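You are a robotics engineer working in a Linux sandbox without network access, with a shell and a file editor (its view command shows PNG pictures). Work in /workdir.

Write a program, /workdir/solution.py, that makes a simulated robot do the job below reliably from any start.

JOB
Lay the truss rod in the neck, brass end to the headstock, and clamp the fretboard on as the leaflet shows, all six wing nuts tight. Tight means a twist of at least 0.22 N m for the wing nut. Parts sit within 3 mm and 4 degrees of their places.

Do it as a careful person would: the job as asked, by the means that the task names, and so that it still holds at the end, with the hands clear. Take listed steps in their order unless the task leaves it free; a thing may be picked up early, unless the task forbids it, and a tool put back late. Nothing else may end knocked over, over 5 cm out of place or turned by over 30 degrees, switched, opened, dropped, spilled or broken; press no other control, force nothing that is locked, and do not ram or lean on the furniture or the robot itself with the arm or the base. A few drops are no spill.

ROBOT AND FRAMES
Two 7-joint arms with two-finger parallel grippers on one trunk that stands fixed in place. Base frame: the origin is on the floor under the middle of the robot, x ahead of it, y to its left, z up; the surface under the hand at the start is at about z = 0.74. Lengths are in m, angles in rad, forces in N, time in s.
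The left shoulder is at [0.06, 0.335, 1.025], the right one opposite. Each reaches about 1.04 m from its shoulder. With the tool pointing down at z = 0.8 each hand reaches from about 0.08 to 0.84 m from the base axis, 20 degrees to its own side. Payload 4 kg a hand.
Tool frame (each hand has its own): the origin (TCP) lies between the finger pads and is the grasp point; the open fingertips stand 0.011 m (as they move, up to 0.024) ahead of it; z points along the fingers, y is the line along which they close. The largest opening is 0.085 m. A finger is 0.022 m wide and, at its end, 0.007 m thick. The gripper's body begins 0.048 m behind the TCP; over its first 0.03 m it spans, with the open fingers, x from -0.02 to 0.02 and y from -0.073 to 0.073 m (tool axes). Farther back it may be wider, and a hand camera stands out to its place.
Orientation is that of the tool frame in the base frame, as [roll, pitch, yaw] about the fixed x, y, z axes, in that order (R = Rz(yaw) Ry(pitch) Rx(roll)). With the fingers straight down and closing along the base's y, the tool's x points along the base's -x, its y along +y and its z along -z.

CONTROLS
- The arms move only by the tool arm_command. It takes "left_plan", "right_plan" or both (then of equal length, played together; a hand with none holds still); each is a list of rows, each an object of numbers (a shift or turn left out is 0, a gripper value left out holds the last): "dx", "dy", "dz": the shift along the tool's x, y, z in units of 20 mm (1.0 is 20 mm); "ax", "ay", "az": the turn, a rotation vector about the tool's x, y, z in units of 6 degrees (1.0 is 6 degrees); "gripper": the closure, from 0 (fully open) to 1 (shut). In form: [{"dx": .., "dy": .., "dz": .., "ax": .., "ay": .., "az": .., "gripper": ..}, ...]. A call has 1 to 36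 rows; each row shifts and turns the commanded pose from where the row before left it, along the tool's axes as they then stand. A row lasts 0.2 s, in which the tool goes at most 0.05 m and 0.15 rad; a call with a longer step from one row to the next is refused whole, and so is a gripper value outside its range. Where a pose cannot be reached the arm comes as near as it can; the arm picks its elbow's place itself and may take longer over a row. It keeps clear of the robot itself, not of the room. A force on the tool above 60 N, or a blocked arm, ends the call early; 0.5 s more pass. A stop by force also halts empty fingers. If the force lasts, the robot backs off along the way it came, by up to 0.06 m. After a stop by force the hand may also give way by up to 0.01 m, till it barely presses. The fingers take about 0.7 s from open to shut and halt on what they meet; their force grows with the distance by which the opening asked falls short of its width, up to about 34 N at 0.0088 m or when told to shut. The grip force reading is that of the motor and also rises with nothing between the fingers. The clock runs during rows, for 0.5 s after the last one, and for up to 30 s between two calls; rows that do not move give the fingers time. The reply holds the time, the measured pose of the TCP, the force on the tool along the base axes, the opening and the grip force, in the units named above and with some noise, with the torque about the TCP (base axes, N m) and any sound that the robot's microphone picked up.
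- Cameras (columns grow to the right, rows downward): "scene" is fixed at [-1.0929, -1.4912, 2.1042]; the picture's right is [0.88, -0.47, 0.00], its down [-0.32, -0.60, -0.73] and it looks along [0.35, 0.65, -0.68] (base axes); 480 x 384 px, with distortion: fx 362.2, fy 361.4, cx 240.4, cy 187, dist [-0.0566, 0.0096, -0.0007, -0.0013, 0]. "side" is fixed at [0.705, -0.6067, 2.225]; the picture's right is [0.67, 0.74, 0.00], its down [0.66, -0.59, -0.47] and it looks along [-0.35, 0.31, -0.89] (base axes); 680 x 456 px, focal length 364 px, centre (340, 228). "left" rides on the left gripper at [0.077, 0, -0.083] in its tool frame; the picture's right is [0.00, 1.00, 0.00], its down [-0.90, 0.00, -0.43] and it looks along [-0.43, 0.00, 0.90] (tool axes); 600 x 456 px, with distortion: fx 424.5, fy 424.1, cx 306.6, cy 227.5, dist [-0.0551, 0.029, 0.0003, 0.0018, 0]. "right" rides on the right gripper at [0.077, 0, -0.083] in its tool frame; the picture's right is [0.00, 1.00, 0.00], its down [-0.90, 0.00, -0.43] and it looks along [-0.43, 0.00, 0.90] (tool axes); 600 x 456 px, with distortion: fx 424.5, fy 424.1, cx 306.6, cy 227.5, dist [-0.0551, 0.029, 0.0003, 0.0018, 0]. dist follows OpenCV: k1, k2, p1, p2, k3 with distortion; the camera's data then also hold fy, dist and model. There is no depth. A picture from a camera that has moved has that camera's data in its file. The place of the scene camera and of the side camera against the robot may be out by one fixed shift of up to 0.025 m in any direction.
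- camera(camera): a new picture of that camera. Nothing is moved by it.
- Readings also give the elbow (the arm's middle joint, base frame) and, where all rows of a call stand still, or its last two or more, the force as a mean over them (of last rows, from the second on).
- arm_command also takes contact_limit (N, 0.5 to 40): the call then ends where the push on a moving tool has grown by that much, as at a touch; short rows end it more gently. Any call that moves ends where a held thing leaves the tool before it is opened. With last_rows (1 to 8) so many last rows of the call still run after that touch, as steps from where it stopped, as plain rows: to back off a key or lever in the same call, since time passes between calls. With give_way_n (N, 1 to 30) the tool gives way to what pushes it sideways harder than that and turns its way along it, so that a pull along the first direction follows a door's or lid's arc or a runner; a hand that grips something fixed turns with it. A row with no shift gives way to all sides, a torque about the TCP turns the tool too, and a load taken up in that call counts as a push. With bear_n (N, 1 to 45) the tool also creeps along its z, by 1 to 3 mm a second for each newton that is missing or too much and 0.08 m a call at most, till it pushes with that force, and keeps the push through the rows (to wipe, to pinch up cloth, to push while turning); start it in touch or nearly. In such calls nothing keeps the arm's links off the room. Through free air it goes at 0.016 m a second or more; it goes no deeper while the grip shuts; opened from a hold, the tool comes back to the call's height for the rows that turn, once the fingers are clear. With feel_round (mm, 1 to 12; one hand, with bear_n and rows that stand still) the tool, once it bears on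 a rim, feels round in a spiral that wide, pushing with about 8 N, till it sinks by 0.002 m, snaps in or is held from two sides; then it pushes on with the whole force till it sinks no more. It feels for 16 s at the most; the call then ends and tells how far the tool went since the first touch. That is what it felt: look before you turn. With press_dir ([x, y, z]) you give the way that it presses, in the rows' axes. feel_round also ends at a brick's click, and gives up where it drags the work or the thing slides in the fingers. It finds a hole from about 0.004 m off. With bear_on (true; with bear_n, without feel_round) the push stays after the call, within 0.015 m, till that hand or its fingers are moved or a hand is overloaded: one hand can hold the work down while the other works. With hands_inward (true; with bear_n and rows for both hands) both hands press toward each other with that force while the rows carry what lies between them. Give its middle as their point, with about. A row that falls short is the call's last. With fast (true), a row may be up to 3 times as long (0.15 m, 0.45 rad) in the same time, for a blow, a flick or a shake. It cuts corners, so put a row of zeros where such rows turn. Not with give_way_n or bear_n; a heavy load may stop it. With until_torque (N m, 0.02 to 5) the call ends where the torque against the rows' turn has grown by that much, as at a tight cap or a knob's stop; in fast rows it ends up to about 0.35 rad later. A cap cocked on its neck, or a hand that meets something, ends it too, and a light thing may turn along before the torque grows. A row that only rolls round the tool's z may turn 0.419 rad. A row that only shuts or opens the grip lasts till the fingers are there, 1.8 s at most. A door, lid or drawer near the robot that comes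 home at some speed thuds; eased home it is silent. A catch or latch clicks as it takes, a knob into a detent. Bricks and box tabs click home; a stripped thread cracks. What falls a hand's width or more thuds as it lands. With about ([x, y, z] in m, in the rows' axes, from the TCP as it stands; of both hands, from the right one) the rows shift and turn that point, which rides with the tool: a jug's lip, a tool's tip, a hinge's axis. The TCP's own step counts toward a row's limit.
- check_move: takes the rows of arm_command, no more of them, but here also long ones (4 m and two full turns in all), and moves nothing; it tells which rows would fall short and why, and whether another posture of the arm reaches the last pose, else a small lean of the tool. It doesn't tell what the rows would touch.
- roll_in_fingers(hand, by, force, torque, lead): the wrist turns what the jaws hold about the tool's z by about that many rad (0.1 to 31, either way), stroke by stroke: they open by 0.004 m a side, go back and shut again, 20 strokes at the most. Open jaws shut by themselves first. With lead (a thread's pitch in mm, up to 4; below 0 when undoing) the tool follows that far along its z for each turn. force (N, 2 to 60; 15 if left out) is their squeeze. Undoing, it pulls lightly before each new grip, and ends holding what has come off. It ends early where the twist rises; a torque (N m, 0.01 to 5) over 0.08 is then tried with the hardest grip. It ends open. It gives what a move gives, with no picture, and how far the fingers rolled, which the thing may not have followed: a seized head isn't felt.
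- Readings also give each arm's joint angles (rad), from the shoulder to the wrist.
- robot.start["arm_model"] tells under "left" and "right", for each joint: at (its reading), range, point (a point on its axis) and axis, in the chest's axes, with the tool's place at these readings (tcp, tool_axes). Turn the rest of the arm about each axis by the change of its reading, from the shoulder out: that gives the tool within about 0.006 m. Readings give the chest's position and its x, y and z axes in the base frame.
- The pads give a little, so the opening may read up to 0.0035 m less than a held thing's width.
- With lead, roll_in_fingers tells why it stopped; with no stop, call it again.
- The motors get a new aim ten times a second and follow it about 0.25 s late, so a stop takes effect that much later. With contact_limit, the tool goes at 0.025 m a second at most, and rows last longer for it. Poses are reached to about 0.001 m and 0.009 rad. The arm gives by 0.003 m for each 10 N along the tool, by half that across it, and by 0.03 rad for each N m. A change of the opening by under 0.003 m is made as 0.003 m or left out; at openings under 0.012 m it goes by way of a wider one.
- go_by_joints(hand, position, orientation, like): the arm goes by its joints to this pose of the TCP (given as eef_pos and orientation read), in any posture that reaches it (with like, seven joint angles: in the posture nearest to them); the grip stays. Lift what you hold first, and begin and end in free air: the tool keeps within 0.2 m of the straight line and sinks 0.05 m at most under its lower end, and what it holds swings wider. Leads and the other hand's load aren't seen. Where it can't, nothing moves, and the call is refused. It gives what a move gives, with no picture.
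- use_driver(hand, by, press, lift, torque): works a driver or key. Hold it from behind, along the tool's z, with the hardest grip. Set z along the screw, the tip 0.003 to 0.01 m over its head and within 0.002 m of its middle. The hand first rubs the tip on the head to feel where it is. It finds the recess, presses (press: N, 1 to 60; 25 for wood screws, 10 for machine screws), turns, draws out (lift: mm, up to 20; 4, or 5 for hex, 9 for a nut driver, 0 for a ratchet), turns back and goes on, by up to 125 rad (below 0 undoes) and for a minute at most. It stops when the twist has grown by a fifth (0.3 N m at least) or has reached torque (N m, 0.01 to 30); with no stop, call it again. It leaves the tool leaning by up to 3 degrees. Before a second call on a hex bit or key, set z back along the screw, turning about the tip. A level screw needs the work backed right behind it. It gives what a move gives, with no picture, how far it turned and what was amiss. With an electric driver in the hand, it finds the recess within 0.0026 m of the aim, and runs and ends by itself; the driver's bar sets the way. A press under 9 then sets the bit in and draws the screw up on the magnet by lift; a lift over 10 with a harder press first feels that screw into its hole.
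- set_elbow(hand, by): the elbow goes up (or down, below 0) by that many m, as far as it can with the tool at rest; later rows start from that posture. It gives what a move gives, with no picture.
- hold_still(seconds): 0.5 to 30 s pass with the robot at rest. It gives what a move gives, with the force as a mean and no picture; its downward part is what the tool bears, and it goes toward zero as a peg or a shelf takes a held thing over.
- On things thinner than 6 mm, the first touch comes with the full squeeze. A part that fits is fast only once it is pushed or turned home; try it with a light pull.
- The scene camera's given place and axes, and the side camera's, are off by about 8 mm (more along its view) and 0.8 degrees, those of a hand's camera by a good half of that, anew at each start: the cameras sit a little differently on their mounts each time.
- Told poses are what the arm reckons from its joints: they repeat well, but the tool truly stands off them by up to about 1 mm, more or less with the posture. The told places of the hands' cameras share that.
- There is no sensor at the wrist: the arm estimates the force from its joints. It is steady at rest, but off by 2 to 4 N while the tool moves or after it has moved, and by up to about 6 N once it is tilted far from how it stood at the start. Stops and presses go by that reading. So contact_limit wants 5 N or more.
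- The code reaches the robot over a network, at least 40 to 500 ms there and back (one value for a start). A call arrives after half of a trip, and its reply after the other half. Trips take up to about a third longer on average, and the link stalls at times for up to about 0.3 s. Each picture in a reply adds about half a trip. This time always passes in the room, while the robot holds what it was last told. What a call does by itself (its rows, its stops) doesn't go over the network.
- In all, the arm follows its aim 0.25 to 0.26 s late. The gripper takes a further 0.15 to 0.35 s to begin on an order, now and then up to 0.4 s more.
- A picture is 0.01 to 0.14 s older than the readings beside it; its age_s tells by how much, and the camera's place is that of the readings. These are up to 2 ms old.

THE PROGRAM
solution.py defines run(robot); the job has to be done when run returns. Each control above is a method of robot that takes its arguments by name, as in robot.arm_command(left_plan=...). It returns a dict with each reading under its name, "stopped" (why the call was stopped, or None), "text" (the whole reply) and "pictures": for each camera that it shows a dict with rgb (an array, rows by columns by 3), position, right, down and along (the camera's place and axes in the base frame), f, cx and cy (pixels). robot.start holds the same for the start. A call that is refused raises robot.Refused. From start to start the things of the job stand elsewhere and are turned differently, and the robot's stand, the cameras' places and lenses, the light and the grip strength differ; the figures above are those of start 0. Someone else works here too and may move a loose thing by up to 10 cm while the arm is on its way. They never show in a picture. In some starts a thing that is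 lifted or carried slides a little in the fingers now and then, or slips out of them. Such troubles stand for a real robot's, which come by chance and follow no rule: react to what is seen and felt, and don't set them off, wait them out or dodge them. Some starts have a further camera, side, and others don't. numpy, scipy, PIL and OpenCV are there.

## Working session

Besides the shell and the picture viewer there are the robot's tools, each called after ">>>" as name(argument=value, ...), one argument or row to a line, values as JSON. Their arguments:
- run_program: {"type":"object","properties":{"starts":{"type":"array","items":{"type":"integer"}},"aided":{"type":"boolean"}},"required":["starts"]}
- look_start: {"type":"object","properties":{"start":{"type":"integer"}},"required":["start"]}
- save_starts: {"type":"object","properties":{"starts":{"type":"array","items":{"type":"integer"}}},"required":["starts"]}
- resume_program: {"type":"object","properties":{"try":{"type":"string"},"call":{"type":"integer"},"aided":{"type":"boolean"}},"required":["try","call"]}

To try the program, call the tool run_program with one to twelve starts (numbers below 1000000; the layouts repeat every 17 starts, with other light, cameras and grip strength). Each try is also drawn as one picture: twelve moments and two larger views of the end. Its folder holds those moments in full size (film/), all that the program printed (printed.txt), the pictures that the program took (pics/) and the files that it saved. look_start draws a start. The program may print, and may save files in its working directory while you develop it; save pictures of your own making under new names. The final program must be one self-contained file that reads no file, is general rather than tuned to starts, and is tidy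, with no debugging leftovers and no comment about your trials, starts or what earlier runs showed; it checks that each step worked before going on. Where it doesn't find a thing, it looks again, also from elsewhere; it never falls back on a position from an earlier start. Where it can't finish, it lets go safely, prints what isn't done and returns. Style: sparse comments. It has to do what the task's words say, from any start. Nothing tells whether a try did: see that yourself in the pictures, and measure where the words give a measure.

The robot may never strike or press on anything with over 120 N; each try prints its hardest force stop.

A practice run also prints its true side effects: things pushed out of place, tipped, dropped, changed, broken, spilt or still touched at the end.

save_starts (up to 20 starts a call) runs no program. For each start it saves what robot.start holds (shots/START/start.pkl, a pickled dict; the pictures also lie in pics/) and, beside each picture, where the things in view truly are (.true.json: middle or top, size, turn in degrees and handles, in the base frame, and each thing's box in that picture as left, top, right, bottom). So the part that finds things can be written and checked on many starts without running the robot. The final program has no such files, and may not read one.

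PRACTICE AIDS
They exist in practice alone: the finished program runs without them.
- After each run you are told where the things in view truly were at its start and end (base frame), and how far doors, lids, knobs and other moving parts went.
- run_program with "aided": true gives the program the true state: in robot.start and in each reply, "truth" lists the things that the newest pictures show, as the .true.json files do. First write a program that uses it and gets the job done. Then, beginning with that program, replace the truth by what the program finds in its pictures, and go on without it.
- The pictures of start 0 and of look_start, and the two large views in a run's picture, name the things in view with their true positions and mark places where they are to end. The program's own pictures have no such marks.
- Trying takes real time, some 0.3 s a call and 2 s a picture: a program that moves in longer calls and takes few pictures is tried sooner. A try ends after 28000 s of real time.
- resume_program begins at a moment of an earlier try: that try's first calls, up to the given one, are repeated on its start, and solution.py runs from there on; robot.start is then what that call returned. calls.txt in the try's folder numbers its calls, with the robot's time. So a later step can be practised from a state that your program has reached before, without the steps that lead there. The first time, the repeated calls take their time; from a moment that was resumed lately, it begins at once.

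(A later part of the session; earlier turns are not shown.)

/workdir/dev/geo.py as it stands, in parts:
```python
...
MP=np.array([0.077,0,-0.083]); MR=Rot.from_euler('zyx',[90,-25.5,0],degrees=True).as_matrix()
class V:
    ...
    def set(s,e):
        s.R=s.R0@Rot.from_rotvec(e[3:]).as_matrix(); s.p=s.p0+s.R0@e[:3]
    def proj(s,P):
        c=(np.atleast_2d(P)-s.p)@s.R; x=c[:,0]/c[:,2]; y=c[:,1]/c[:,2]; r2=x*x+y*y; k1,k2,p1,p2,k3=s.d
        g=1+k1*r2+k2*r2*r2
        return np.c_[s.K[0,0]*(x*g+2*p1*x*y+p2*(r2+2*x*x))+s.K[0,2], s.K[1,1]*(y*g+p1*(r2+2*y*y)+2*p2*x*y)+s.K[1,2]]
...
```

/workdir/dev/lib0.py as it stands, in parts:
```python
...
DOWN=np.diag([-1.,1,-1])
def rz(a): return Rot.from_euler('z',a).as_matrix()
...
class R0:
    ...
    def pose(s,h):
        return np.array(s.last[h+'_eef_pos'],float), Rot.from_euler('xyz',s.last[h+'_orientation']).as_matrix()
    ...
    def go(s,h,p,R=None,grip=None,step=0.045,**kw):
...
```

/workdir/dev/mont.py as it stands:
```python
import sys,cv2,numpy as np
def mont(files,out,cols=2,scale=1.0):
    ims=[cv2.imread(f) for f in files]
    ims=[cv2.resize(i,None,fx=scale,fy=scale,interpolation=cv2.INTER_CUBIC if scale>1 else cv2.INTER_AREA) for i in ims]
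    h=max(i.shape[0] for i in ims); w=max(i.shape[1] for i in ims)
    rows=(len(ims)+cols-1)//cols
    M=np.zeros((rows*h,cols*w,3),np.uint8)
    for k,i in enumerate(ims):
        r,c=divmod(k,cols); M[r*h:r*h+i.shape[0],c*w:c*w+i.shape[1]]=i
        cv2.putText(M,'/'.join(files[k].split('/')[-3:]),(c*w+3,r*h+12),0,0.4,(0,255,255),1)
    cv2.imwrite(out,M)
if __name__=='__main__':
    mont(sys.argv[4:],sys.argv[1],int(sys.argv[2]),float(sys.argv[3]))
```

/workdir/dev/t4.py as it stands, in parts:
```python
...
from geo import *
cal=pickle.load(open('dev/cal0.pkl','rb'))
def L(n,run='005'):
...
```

View /workdir/view/a.png

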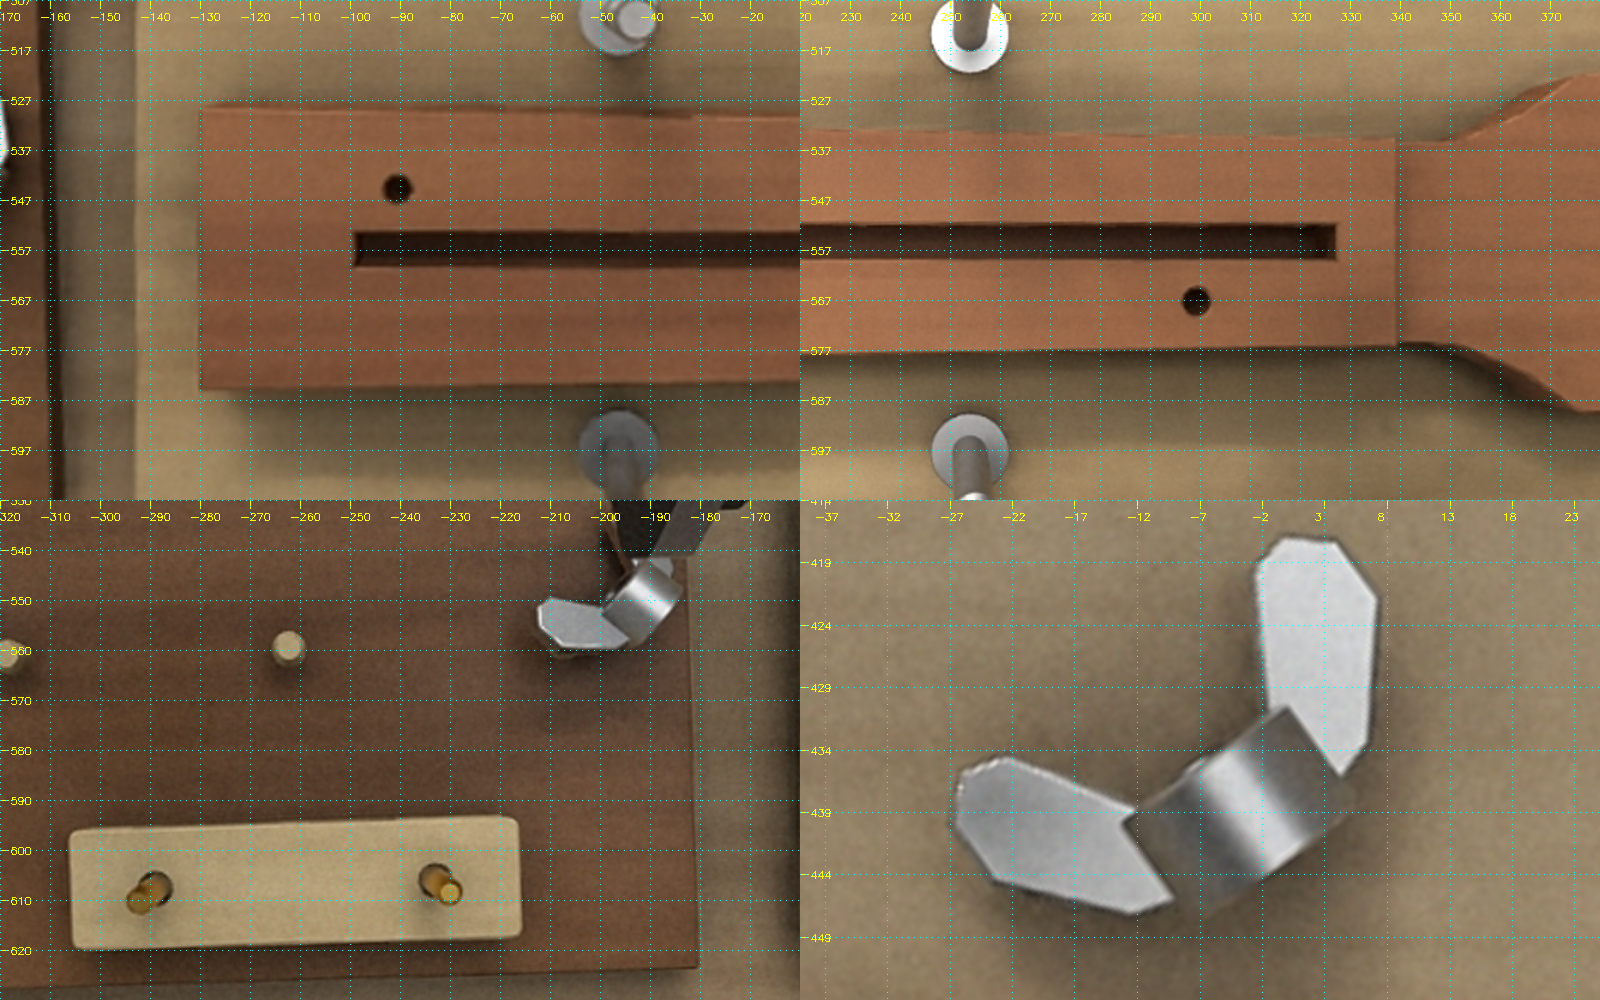

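View /workdir/view/b.png

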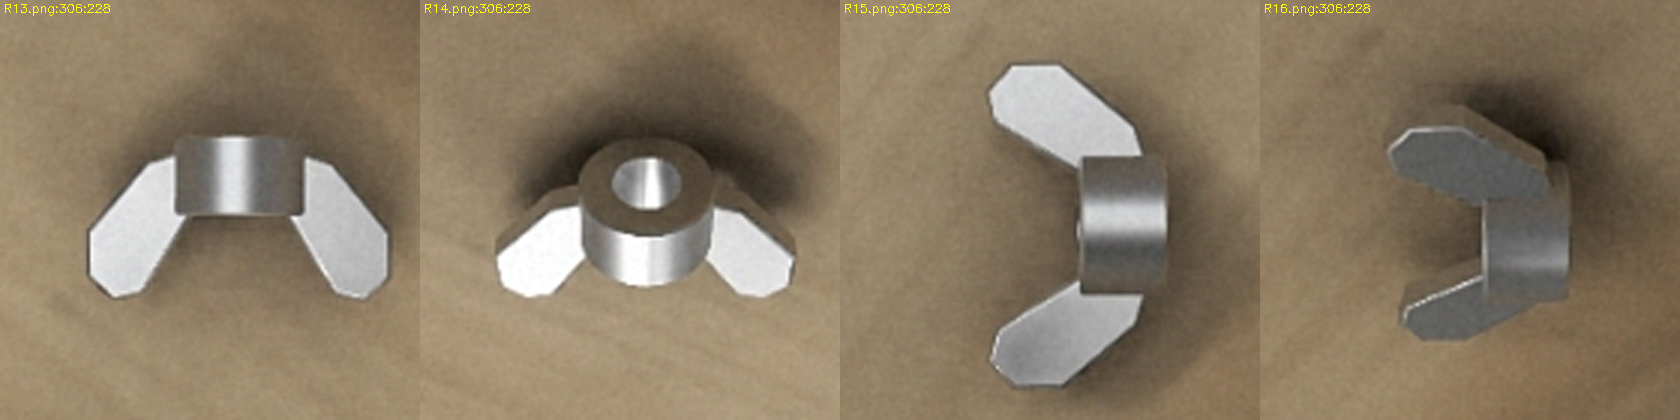

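```bash
cd /workdir; cat > dev/t5.py <<'E'
import sys,json; sys.path.insert(0,'dev')
from geo import *
rows={}
for s in range(17):
    r=pickle.load(open(f'shots/{s}/start.pkl','rb'))
    T={}
    for f in glob.glob(f'shots/{s}/pics/*.true.json'):
        for t in json.load(open(f))['things']: T[(t['name'],tuple(t['centre']))]=t
    for h in ('left','right'):
        v=V(r,h); im=cv2.GaussianBlur(v.rgb.astype(np.float32),(0,0),1.0)+2
        def col(P):
            uv=v.proj(np.array(P)); ok=(uv[:,0]>3)&(uv[:,0]<596)&(uv[:,1]>3)&(uv[:,1]<452)&~((uv[:,1]>290)&((uv[:,0]<190)|(uv[:,0]>420)))
            if ok.sum()<3: return None
            c=np.log(np.median(im[uv[ok,1].astype(int),uv[ok,0].astype(int)],0)); return np.array([c[0]-c[1],c[1]-c[2],c[1]])
        tab=col([[x,y,.74] for x in np.arange(.36,.48,.01) for y in np.arange(-.45,.4,.02)])
        if tab is None: tab=col([[x,y,.74] for x in np.arange(.42,.5,.01) for y in np.arange(-.45,.4,.02)])
        if tab is None: continue
        rows.setdefault('table',[]).append(tab)
        for (n,c),t in T.items():
            a=np.radians(t['yaw']); u=np.array([np.cos(a),np.sin(a),0]); w=np.array([-u[1],u[0],0]); c=np.array([c[0],c[1],t['foot_top_z'][1]])
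            sets={}
            if n=='neck clamping jig':
                sets={'neck':[[.557+x,c[1]+y,.787] for x in(-.014,.014) for y in np.arange(-.26,.1,.02)],'base':[[.557+x,c[1]+y,.764] for x in(-.055,.055) for y in np.arange(-.26,.2,.02)]}
            elif n=='red clamp bar': sets={n:[c+w*k for k in np.arange(-.03,.03,.005)]}
            elif n=='wing nut board': sets={n:[c+u*k-[0,0,.012] for k in np.arange(-.07,.07,.01)]}
            elif t['size'][0]>.4: sets={n:[c+u*k for k in np.arange(-.19,.19,.01)]}
            for k,P in sets.items():
                q=col(P)
                if q is not None: rows.setdefault(k,[]).append(q-tab)
for k,a in rows.items():
    a=np.array(a); print(k.ljust(28),len(a),'p5',np.percentile(a,5,0),'med',np.median(a,0),'p95',np.percentile(a,95,0))
E
python3 dev/t5.py; python3 dev/mont.py view/a.png 4 0.7 shots/{7,8,9,10,11,12,13,14,15,16}/pics/000_right.png shots/{8,9}/pics/000_left.png
```

```text
table                        34 p5 [0.08 0.17 4.83] med [0.12 0.22 5.  ] p95 [0.18 0.26 5.16]
blue truss rod               16 p5 [-0.54 -0.76 -1.13] med [-0.4  -0.65 -0.68] p95 [ 0.02 -0.02 -0.34]
slotted rosewood fretboard   16 p5 [ 0.19 -0.08 -1.04] med [ 0.22 -0.04 -0.97] p95 [ 0.24 -0.02 -0.9 ]
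long maple caul              27 p5 [-0.04  0.03  0.05] med [-0.02  0.04  0.14] p95 [-0.01  0.06  0.19]
red clamp bar                40 p5 [ 0.74 -0.13 -1.25] med [ 0.8 -0.1 -1. ] p95 [ 0.85 -0.01 -0.79]
neck                         28 p5 [ 0.22  0.08 -0.43] med [ 0.24  0.1  -0.34] p95 [ 0.25  0.12 -0.26]
base                         28 p5 [-0.    0.02 -0.11] med [ 0.01  0.05 -0.01] p95 [0.02 0.07 0.06]
wing nut board               18 p5 [ 0.14  0.07 -0.8 ] med [ 0.19  0.1  -0.67] p95 [ 0.22  0.15 -0.51]
```

View /workdir/view/a.png

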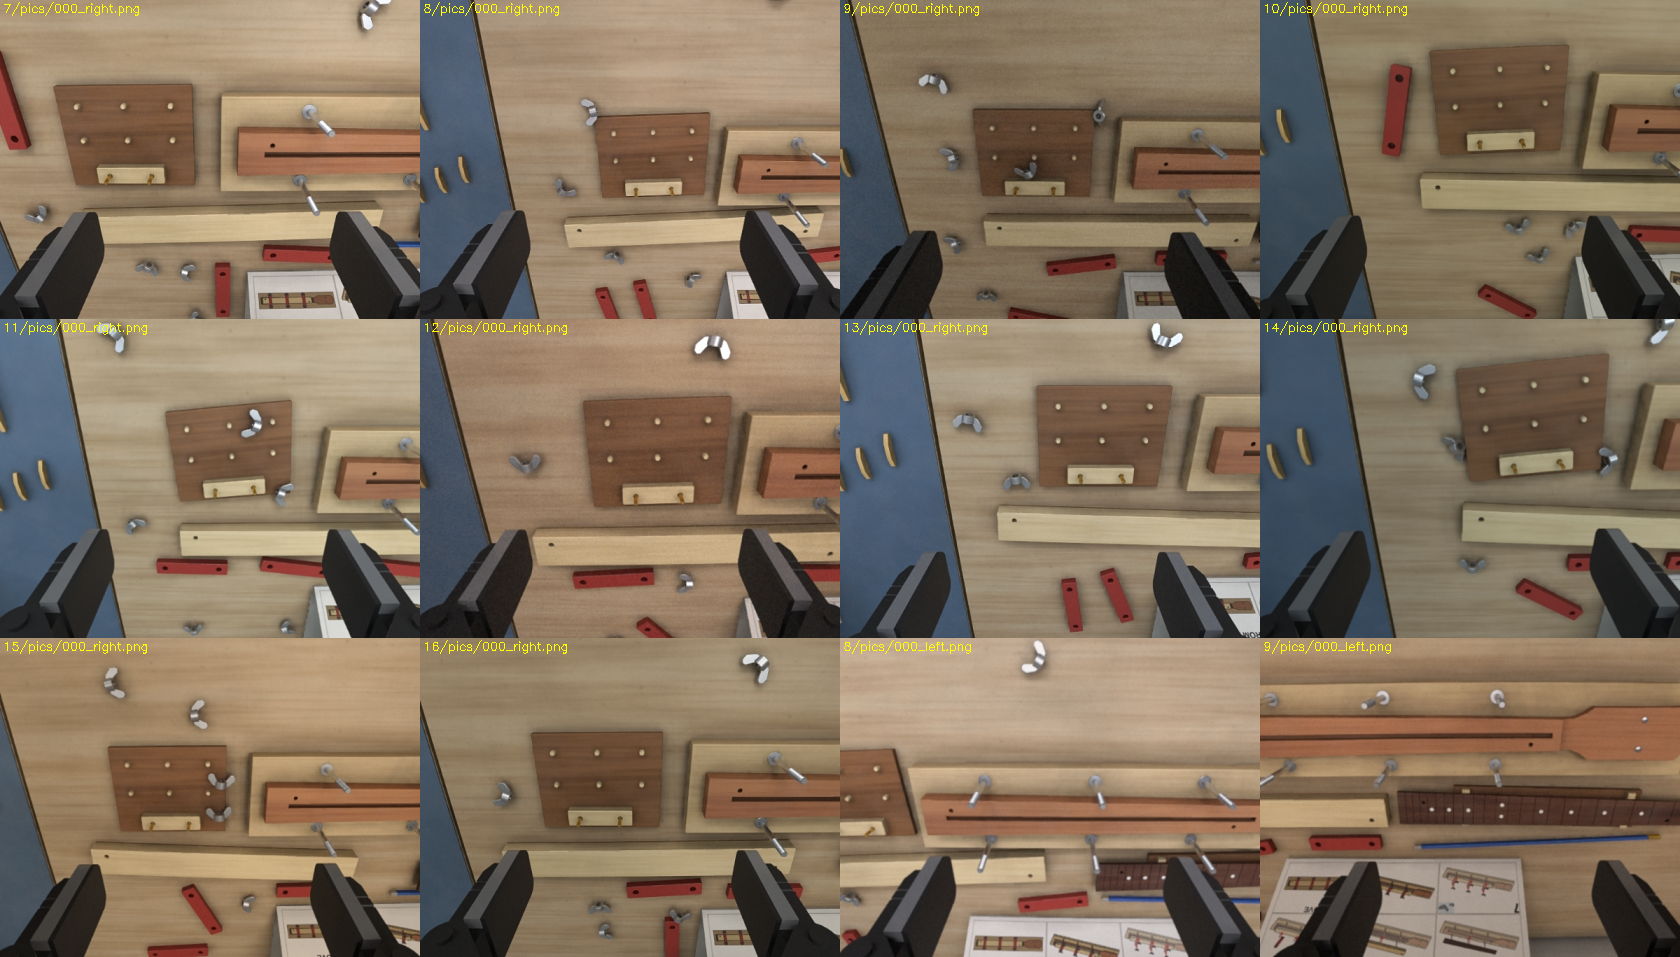

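```bash
cd /workdir; cat > dev/t6.py <<'E'
import sys; sys.path.insert(0,'dev')
from geo import *
cal=pickle.load(open('dev/cal0.pkl','rb'))
def tv(h,files):
    v=V(pickle.load(open(files[0],'rb')),h); v.R0=MR;v.p0=MP; v.set(cal[h,'cam'])
    v.rgb=np.median([cv2.imread(f[:-3]+'png') for f in files],0).astype(np.uint8); return v
def plane(v,o,a,b,w,h,res,la,lb):
    A,B=np.meshgrid(np.arange(w)*res,np.arange(h)*res)
    P=np.array(o)+A[...,None]*np.array(a)+B[...,None]*np.array(b)
    uv=v.proj(P.reshape(-1,3)).reshape(h,w,2).astype(np.float32)
    im=cv2.remap((255*(v.rgb/255.)**0.55).astype(np.uint8),uv[...,0],uv[...,1],cv2.INTER_CUBIC)
    for k in range(0,100,5):
        j=int(round(k/1000/res))
        if j<w: im[::5,j]=(255,255,0); cv2.putText(im,'%d'%round(np.dot(o,a)*1000+k),(j-8,12),0,0.35,(0,255,255),1)
        if j<h: im[j,::5]=(255,255,0); cv2.putText(im,'%d'%round(np.dot(o,b)*1000+k),(2,j+4),0,0.35,(0,255,255),1)
    return im
v=tv('right',sorted(glob.glob('runs/005_start0/R*.pkl')))
ims=[plane(v,[.011,.035,.02],[0,1,0],[0,0,-1],400,700,.0001,'y','z'),plane(v,[.011,-.075,.02],[0,1,0],[0,0,-1],400,700,.0001,'y','z'),plane(v,[-.02,.0425,.02],[1,0,0],[0,0,-1],400,700,.0001,'x','z')]
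v=tv('left',['runs/004_start0/G100.pkl']); ims.append(plane(v,[.011,-.025,.03],[0,1,0],[0,0,-1],500,700,.0001,'y','z'))
cv2.imwrite('view/a.png',np.hstack(ims))
E
python3 dev/t6.py
```

```text
(no output)
```

View /workdir/view/a.png

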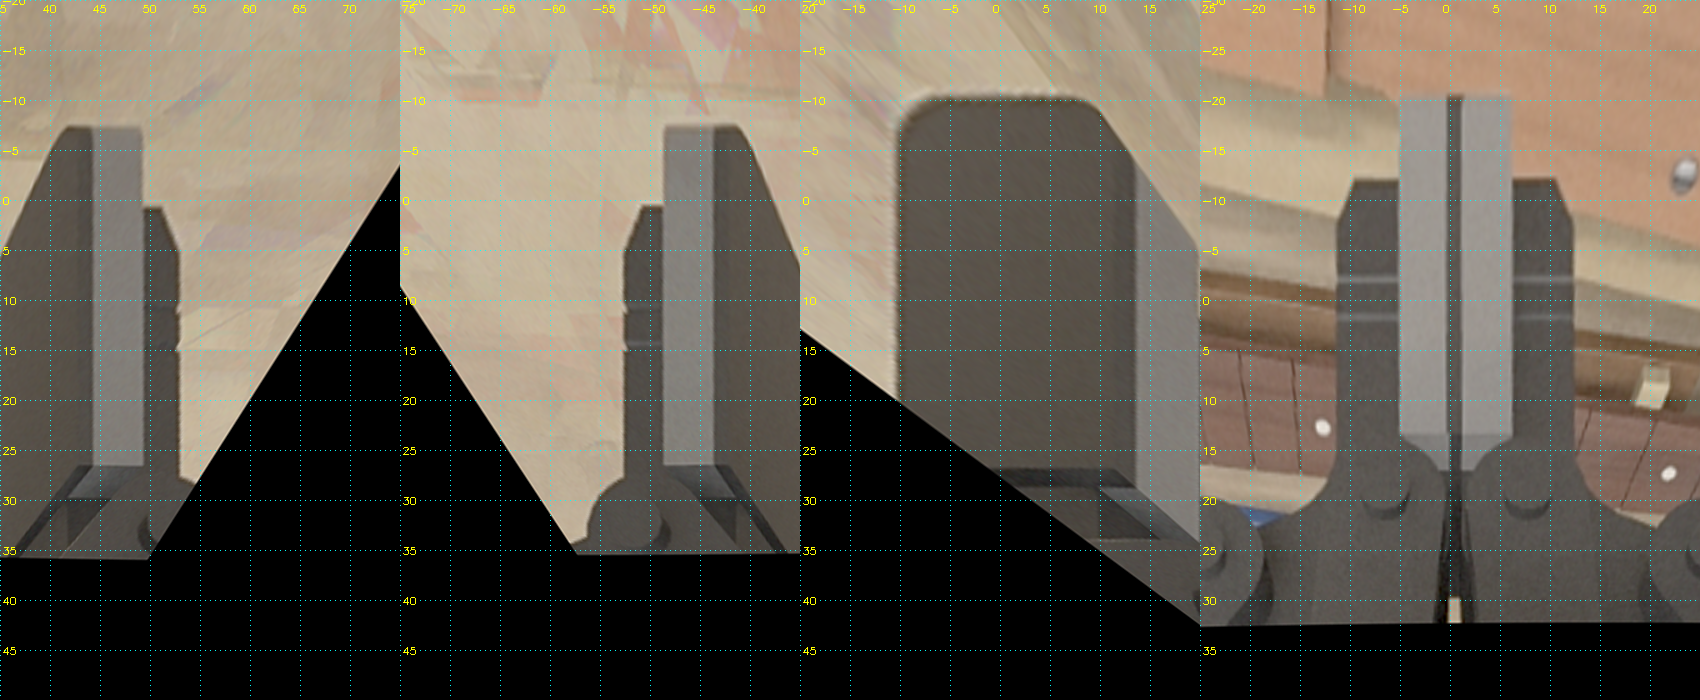

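```bash
cd /workdir; cat dev/lib0.py > solution.py; cat >> solution.py <<'E'
import time
np.set_printoptions(precision=2,suppress=True,linewidth=200)
def run(robot):
    b=R0(robot); h='left'
    P=np.array([0.557,0.15,0.93]); R=rz(1.57)@DOWN
    log=[]
    def show(tag,off=(0,0,0),yaw=0):
        p,Q=b.pose(h); e=np.r_[(p-P)*1000-off,np.degrees(Rot.from_matrix(Q@R.T).as_rotvec())-[0,0,yaw]]
        print(tag.ljust(8),e,np.array(b.last[h+'_joint angles'])*1000 if 0 else '');
    def mv(*ds):
        rows=[]
        for d in ds:
            t=R.T@np.array(d[:3])/20; rows.append(dict(dx=t[0],dy=t[1],dz=t[2],az=-d[3]/6 if len(d)>3 else 0))
        b.last=robot.arm_command(left_plan=[{k:float(v) for k,v in r.items()} for r in rows])
    b.go(h,P,R); show('arrive'); Z=(0,0,0)
    for i in range(4): mv((0,0,20),Z,(0,0,-10),(0,0,-10),Z); show('updown')
    for i in range(3): mv((0.3,0,20),Z,(0,0,-10),(0,0,-10),Z); show('x+',(0.3*(i+1),0,0))
    mv((-0.9,0,0))
    for i in range(3): mv((0,0,20,0.1),Z,(0,0,-10),(0,0,-10),Z); show('yaw+',yaw=0.1*(i+1))
    mv((0,0,0,-0.3))
    for i in range(3): mv((0,0,8),Z,*[(0,0,-1)]*8,Z); show('slow')
    for i in range(8): mv((0,0,-1),(0,0,-1),Z); show('down',(0,0,-2*(i+1)))
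    mv((0,0,16),Z); show('up')
    for i in range(4): mv((0,0,2),(0,0,-2),Z); show('wig2')
    for d in [(5,0,0),(-5,0,0),(0,5,0),(0,-5,0),(0,0,0,2),(0,0,0,-2)]*2:
        mv(d,Z,tuple(-np.array(d)),Z,Z); show('from')
E
```

```text
(no output)
```

>>> run_program(
  starts=[0],
)

```text
start 0: the program ran to its end; ended at 70 s after 41 calls; force stops 0; side effects: none; picture: runs/007_start0/film.png
truly, at the start (base frame, m): blue truss rod middle [0.773, 0.376, 0.745], turned -89.0 degrees; slotted rosewood fretboard middle [0.697, 0.354, 0.76], turned -86.0 degrees; long maple caul middle [0.689, -0.137, 0.752], turned -92.0 degrees; brass locating pin middle [0.604, -0.231, 0.766], turned -88.0 degrees; brass locating pin middle [0.606, -0.287, 0.766], turned -88.0 degrees; red clamp bar middle [0.758, 0.031, 0.746], turned -8.0 degrees; red clamp bar middle [0.759, -0.156, 0.746], turned 0.0 degrees; red clamp bar middle [0.879, -0.212, 0.746], turned 5.0 degrees; wing nut middle [0.433, -0.005, 0.748], turned -54.0 degrees; wing nut middle [0.694, -0.403, 0.748], turned 45.0 degrees; wing nut middle [0.761, -0.27, 0.748], turned 4.0 degrees; wing nut middle [0.545, -0.194, 0.757], turned -39.0 degrees; wing nut middle [0.774, -0.331, 0.748], turned 120.0 degrees; wing nut board middle [0.557, -0.261, 0.75], turned -88.0 degrees; neck clamping jig middle [0.557, 0.19, 0.79], turned -90.0 degrees; short brace middle [0.567, -0.564, 0.745], turned 0.0 degrees
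truly, at the end (base frame, m): blue truss rod middle [0.773, 0.376, 0.745], turned -89.0 degrees; slotted rosewood fretboard middle [0.697, 0.354, 0.76], turned -86.0 degrees; long maple caul middle [0.689, -0.137, 0.752], turned -92.0 degrees; brass locating pin middle [0.604, -0.231, 0.766], turned -88.0 degrees; brass locating pin middle [0.606, -0.287, 0.766], turned -88.0 degrees; red clamp bar middle [0.758, 0.031, 0.746], turned -8.0 degrees; red clamp bar middle [0.759, -0.156, 0.746], turned 0.0 degrees; red clamp bar middle [0.879, -0.212, 0.746], turned 5.0 degrees; wing nut middle [0.433, -0.005, 0.748], turned -54.0 degrees; wing nut middle [0.694, -0.403, 0.748], turned 45.0 degrees; wing nut middle [0.761, -0.27, 0.748], turned 4.0 degrees; wing nut middle [0.545, -0.194, 0.757], turned -39.0 degrees; wing nut middle [0.774, -0.331, 0.748], turned 120.0 degrees; neck clamping jig middle [0.557, 0.19, 0.79], turned -90.0 degrees; wing nut board middle [0.557, -0.261, 0.75], turned -88.0 degrees; fretboard rest middle [0.697, 0.354, 0.748], turned -86.0 degrees
arrive   [-0.1  -0.6  -0.4   0.    0.32 -0.02] 
updown   [ 0.1  -0.1  -0.6   0.    0.32 -0.14] 
updown   [ 0.   -0.1  -0.5   0.    0.32 -0.14] 
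updown   [-0.1  -0.1  -0.4   0.    0.32 -0.14] 
updown   [ 0.5  -0.2  -1.1   0.    0.32 -0.14] 
x+       [ 0.2  -0.2  -0.8   0.    0.32 -0.14] 
x+       [ 0.3  -0.6  -0.3   0.    0.32 -0.14] 
x+       [ 0.2  -0.2  -0.5   0.    0.32 -0.14] 
yaw+     [ 0.3  -0.4  -0.9   0.    0.32 -0.24] 
yaw+     [ 0.1  -0.4  -0.8  -0.11  0.09  0.06] 
yaw+     [ 0.1  -0.7  -0.6  -0.11  0.09 -0.04] 
slow     [-0.2  -0.6  -0.4  -0.11  0.09 -0.25] 
slow     [-0.1  -0.7  -0.5  -0.11  0.09 -0.25] 
slow     [ 0.1  -0.3  -0.5  -0.11  0.09 -0.25] 
down     [ 0.2  -0.3  -0.6  -0.11  0.09 -0.25] 
down     [ 0.5  -0.4  -0.7  -0.11  0.09 -0.25] 
down     [ 0.5  -0.6  -0.3  -0.11  0.09 -0.25] 
down     [ 0.6  -0.5  -0.3  -0.11  0.09 -0.25] 
down     [-0.3  -0.1  -0.7  -0.11  0.09 -0.25] 
down     [-0.2  -0.2  -0.4  -0.11  0.09 -0.25] 
down     [ 0.   -0.3  -0.5  -0.11  0.09 -0.25] 
down     [-0.1  -0.2  -0.7  -0.11  0.09 -0.25] 
up       [-0.3  -0.3  -0.8  -0.11  0.09 -0.25] 
wig2     [-0.3  -0.3  -0.3  -0.11  0.09 -0.25] 
wig2     [-0.3  -0.3  -0.4  -0.11  0.09 -0.25] 
wig2     [-0.4  -0.3  -0.6  -0.11  0.09 -0.25] 
wig2     [-0.5  -0.4  -0.7  -0.11  0.09 -0.25] 
from     [-0.1  -0.4  -0.5  -0.11  0.03 -0.25] 
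from     [-0.1  -0.1  -1.   -0.11  0.09 -0.25] 
from     [-0.1  -0.1  -0.9  -0.11  0.09 -0.25] 
from     [-0.1  -0.3  -0.7  -0.11  0.03 -0.25] 
from     [-0.1  -0.2  -1.   -0.11  0.09  0.15] 
from     [-0.1  -0.2  -1.   -0.11  0.09 -0.08] 
from     [-0.4  -0.4  -0.7  -0.11  0.09 -0.08] 
from     [-0.1  -0.2  -0.5  -0.11  0.09 -0.08] 
from     [ 0.    0.   -0.4  -0.11  0.09 -0.08] 
from     [ 0.2   0.   -0.6  -0.11  0.09 -0.08] 
from     [ 0.2  -0.1  -0.7  -0.11  0.09 -0.08] 
from     [ 0.1  -0.1  -0.7  -0.11  0.09 -0.08]
```

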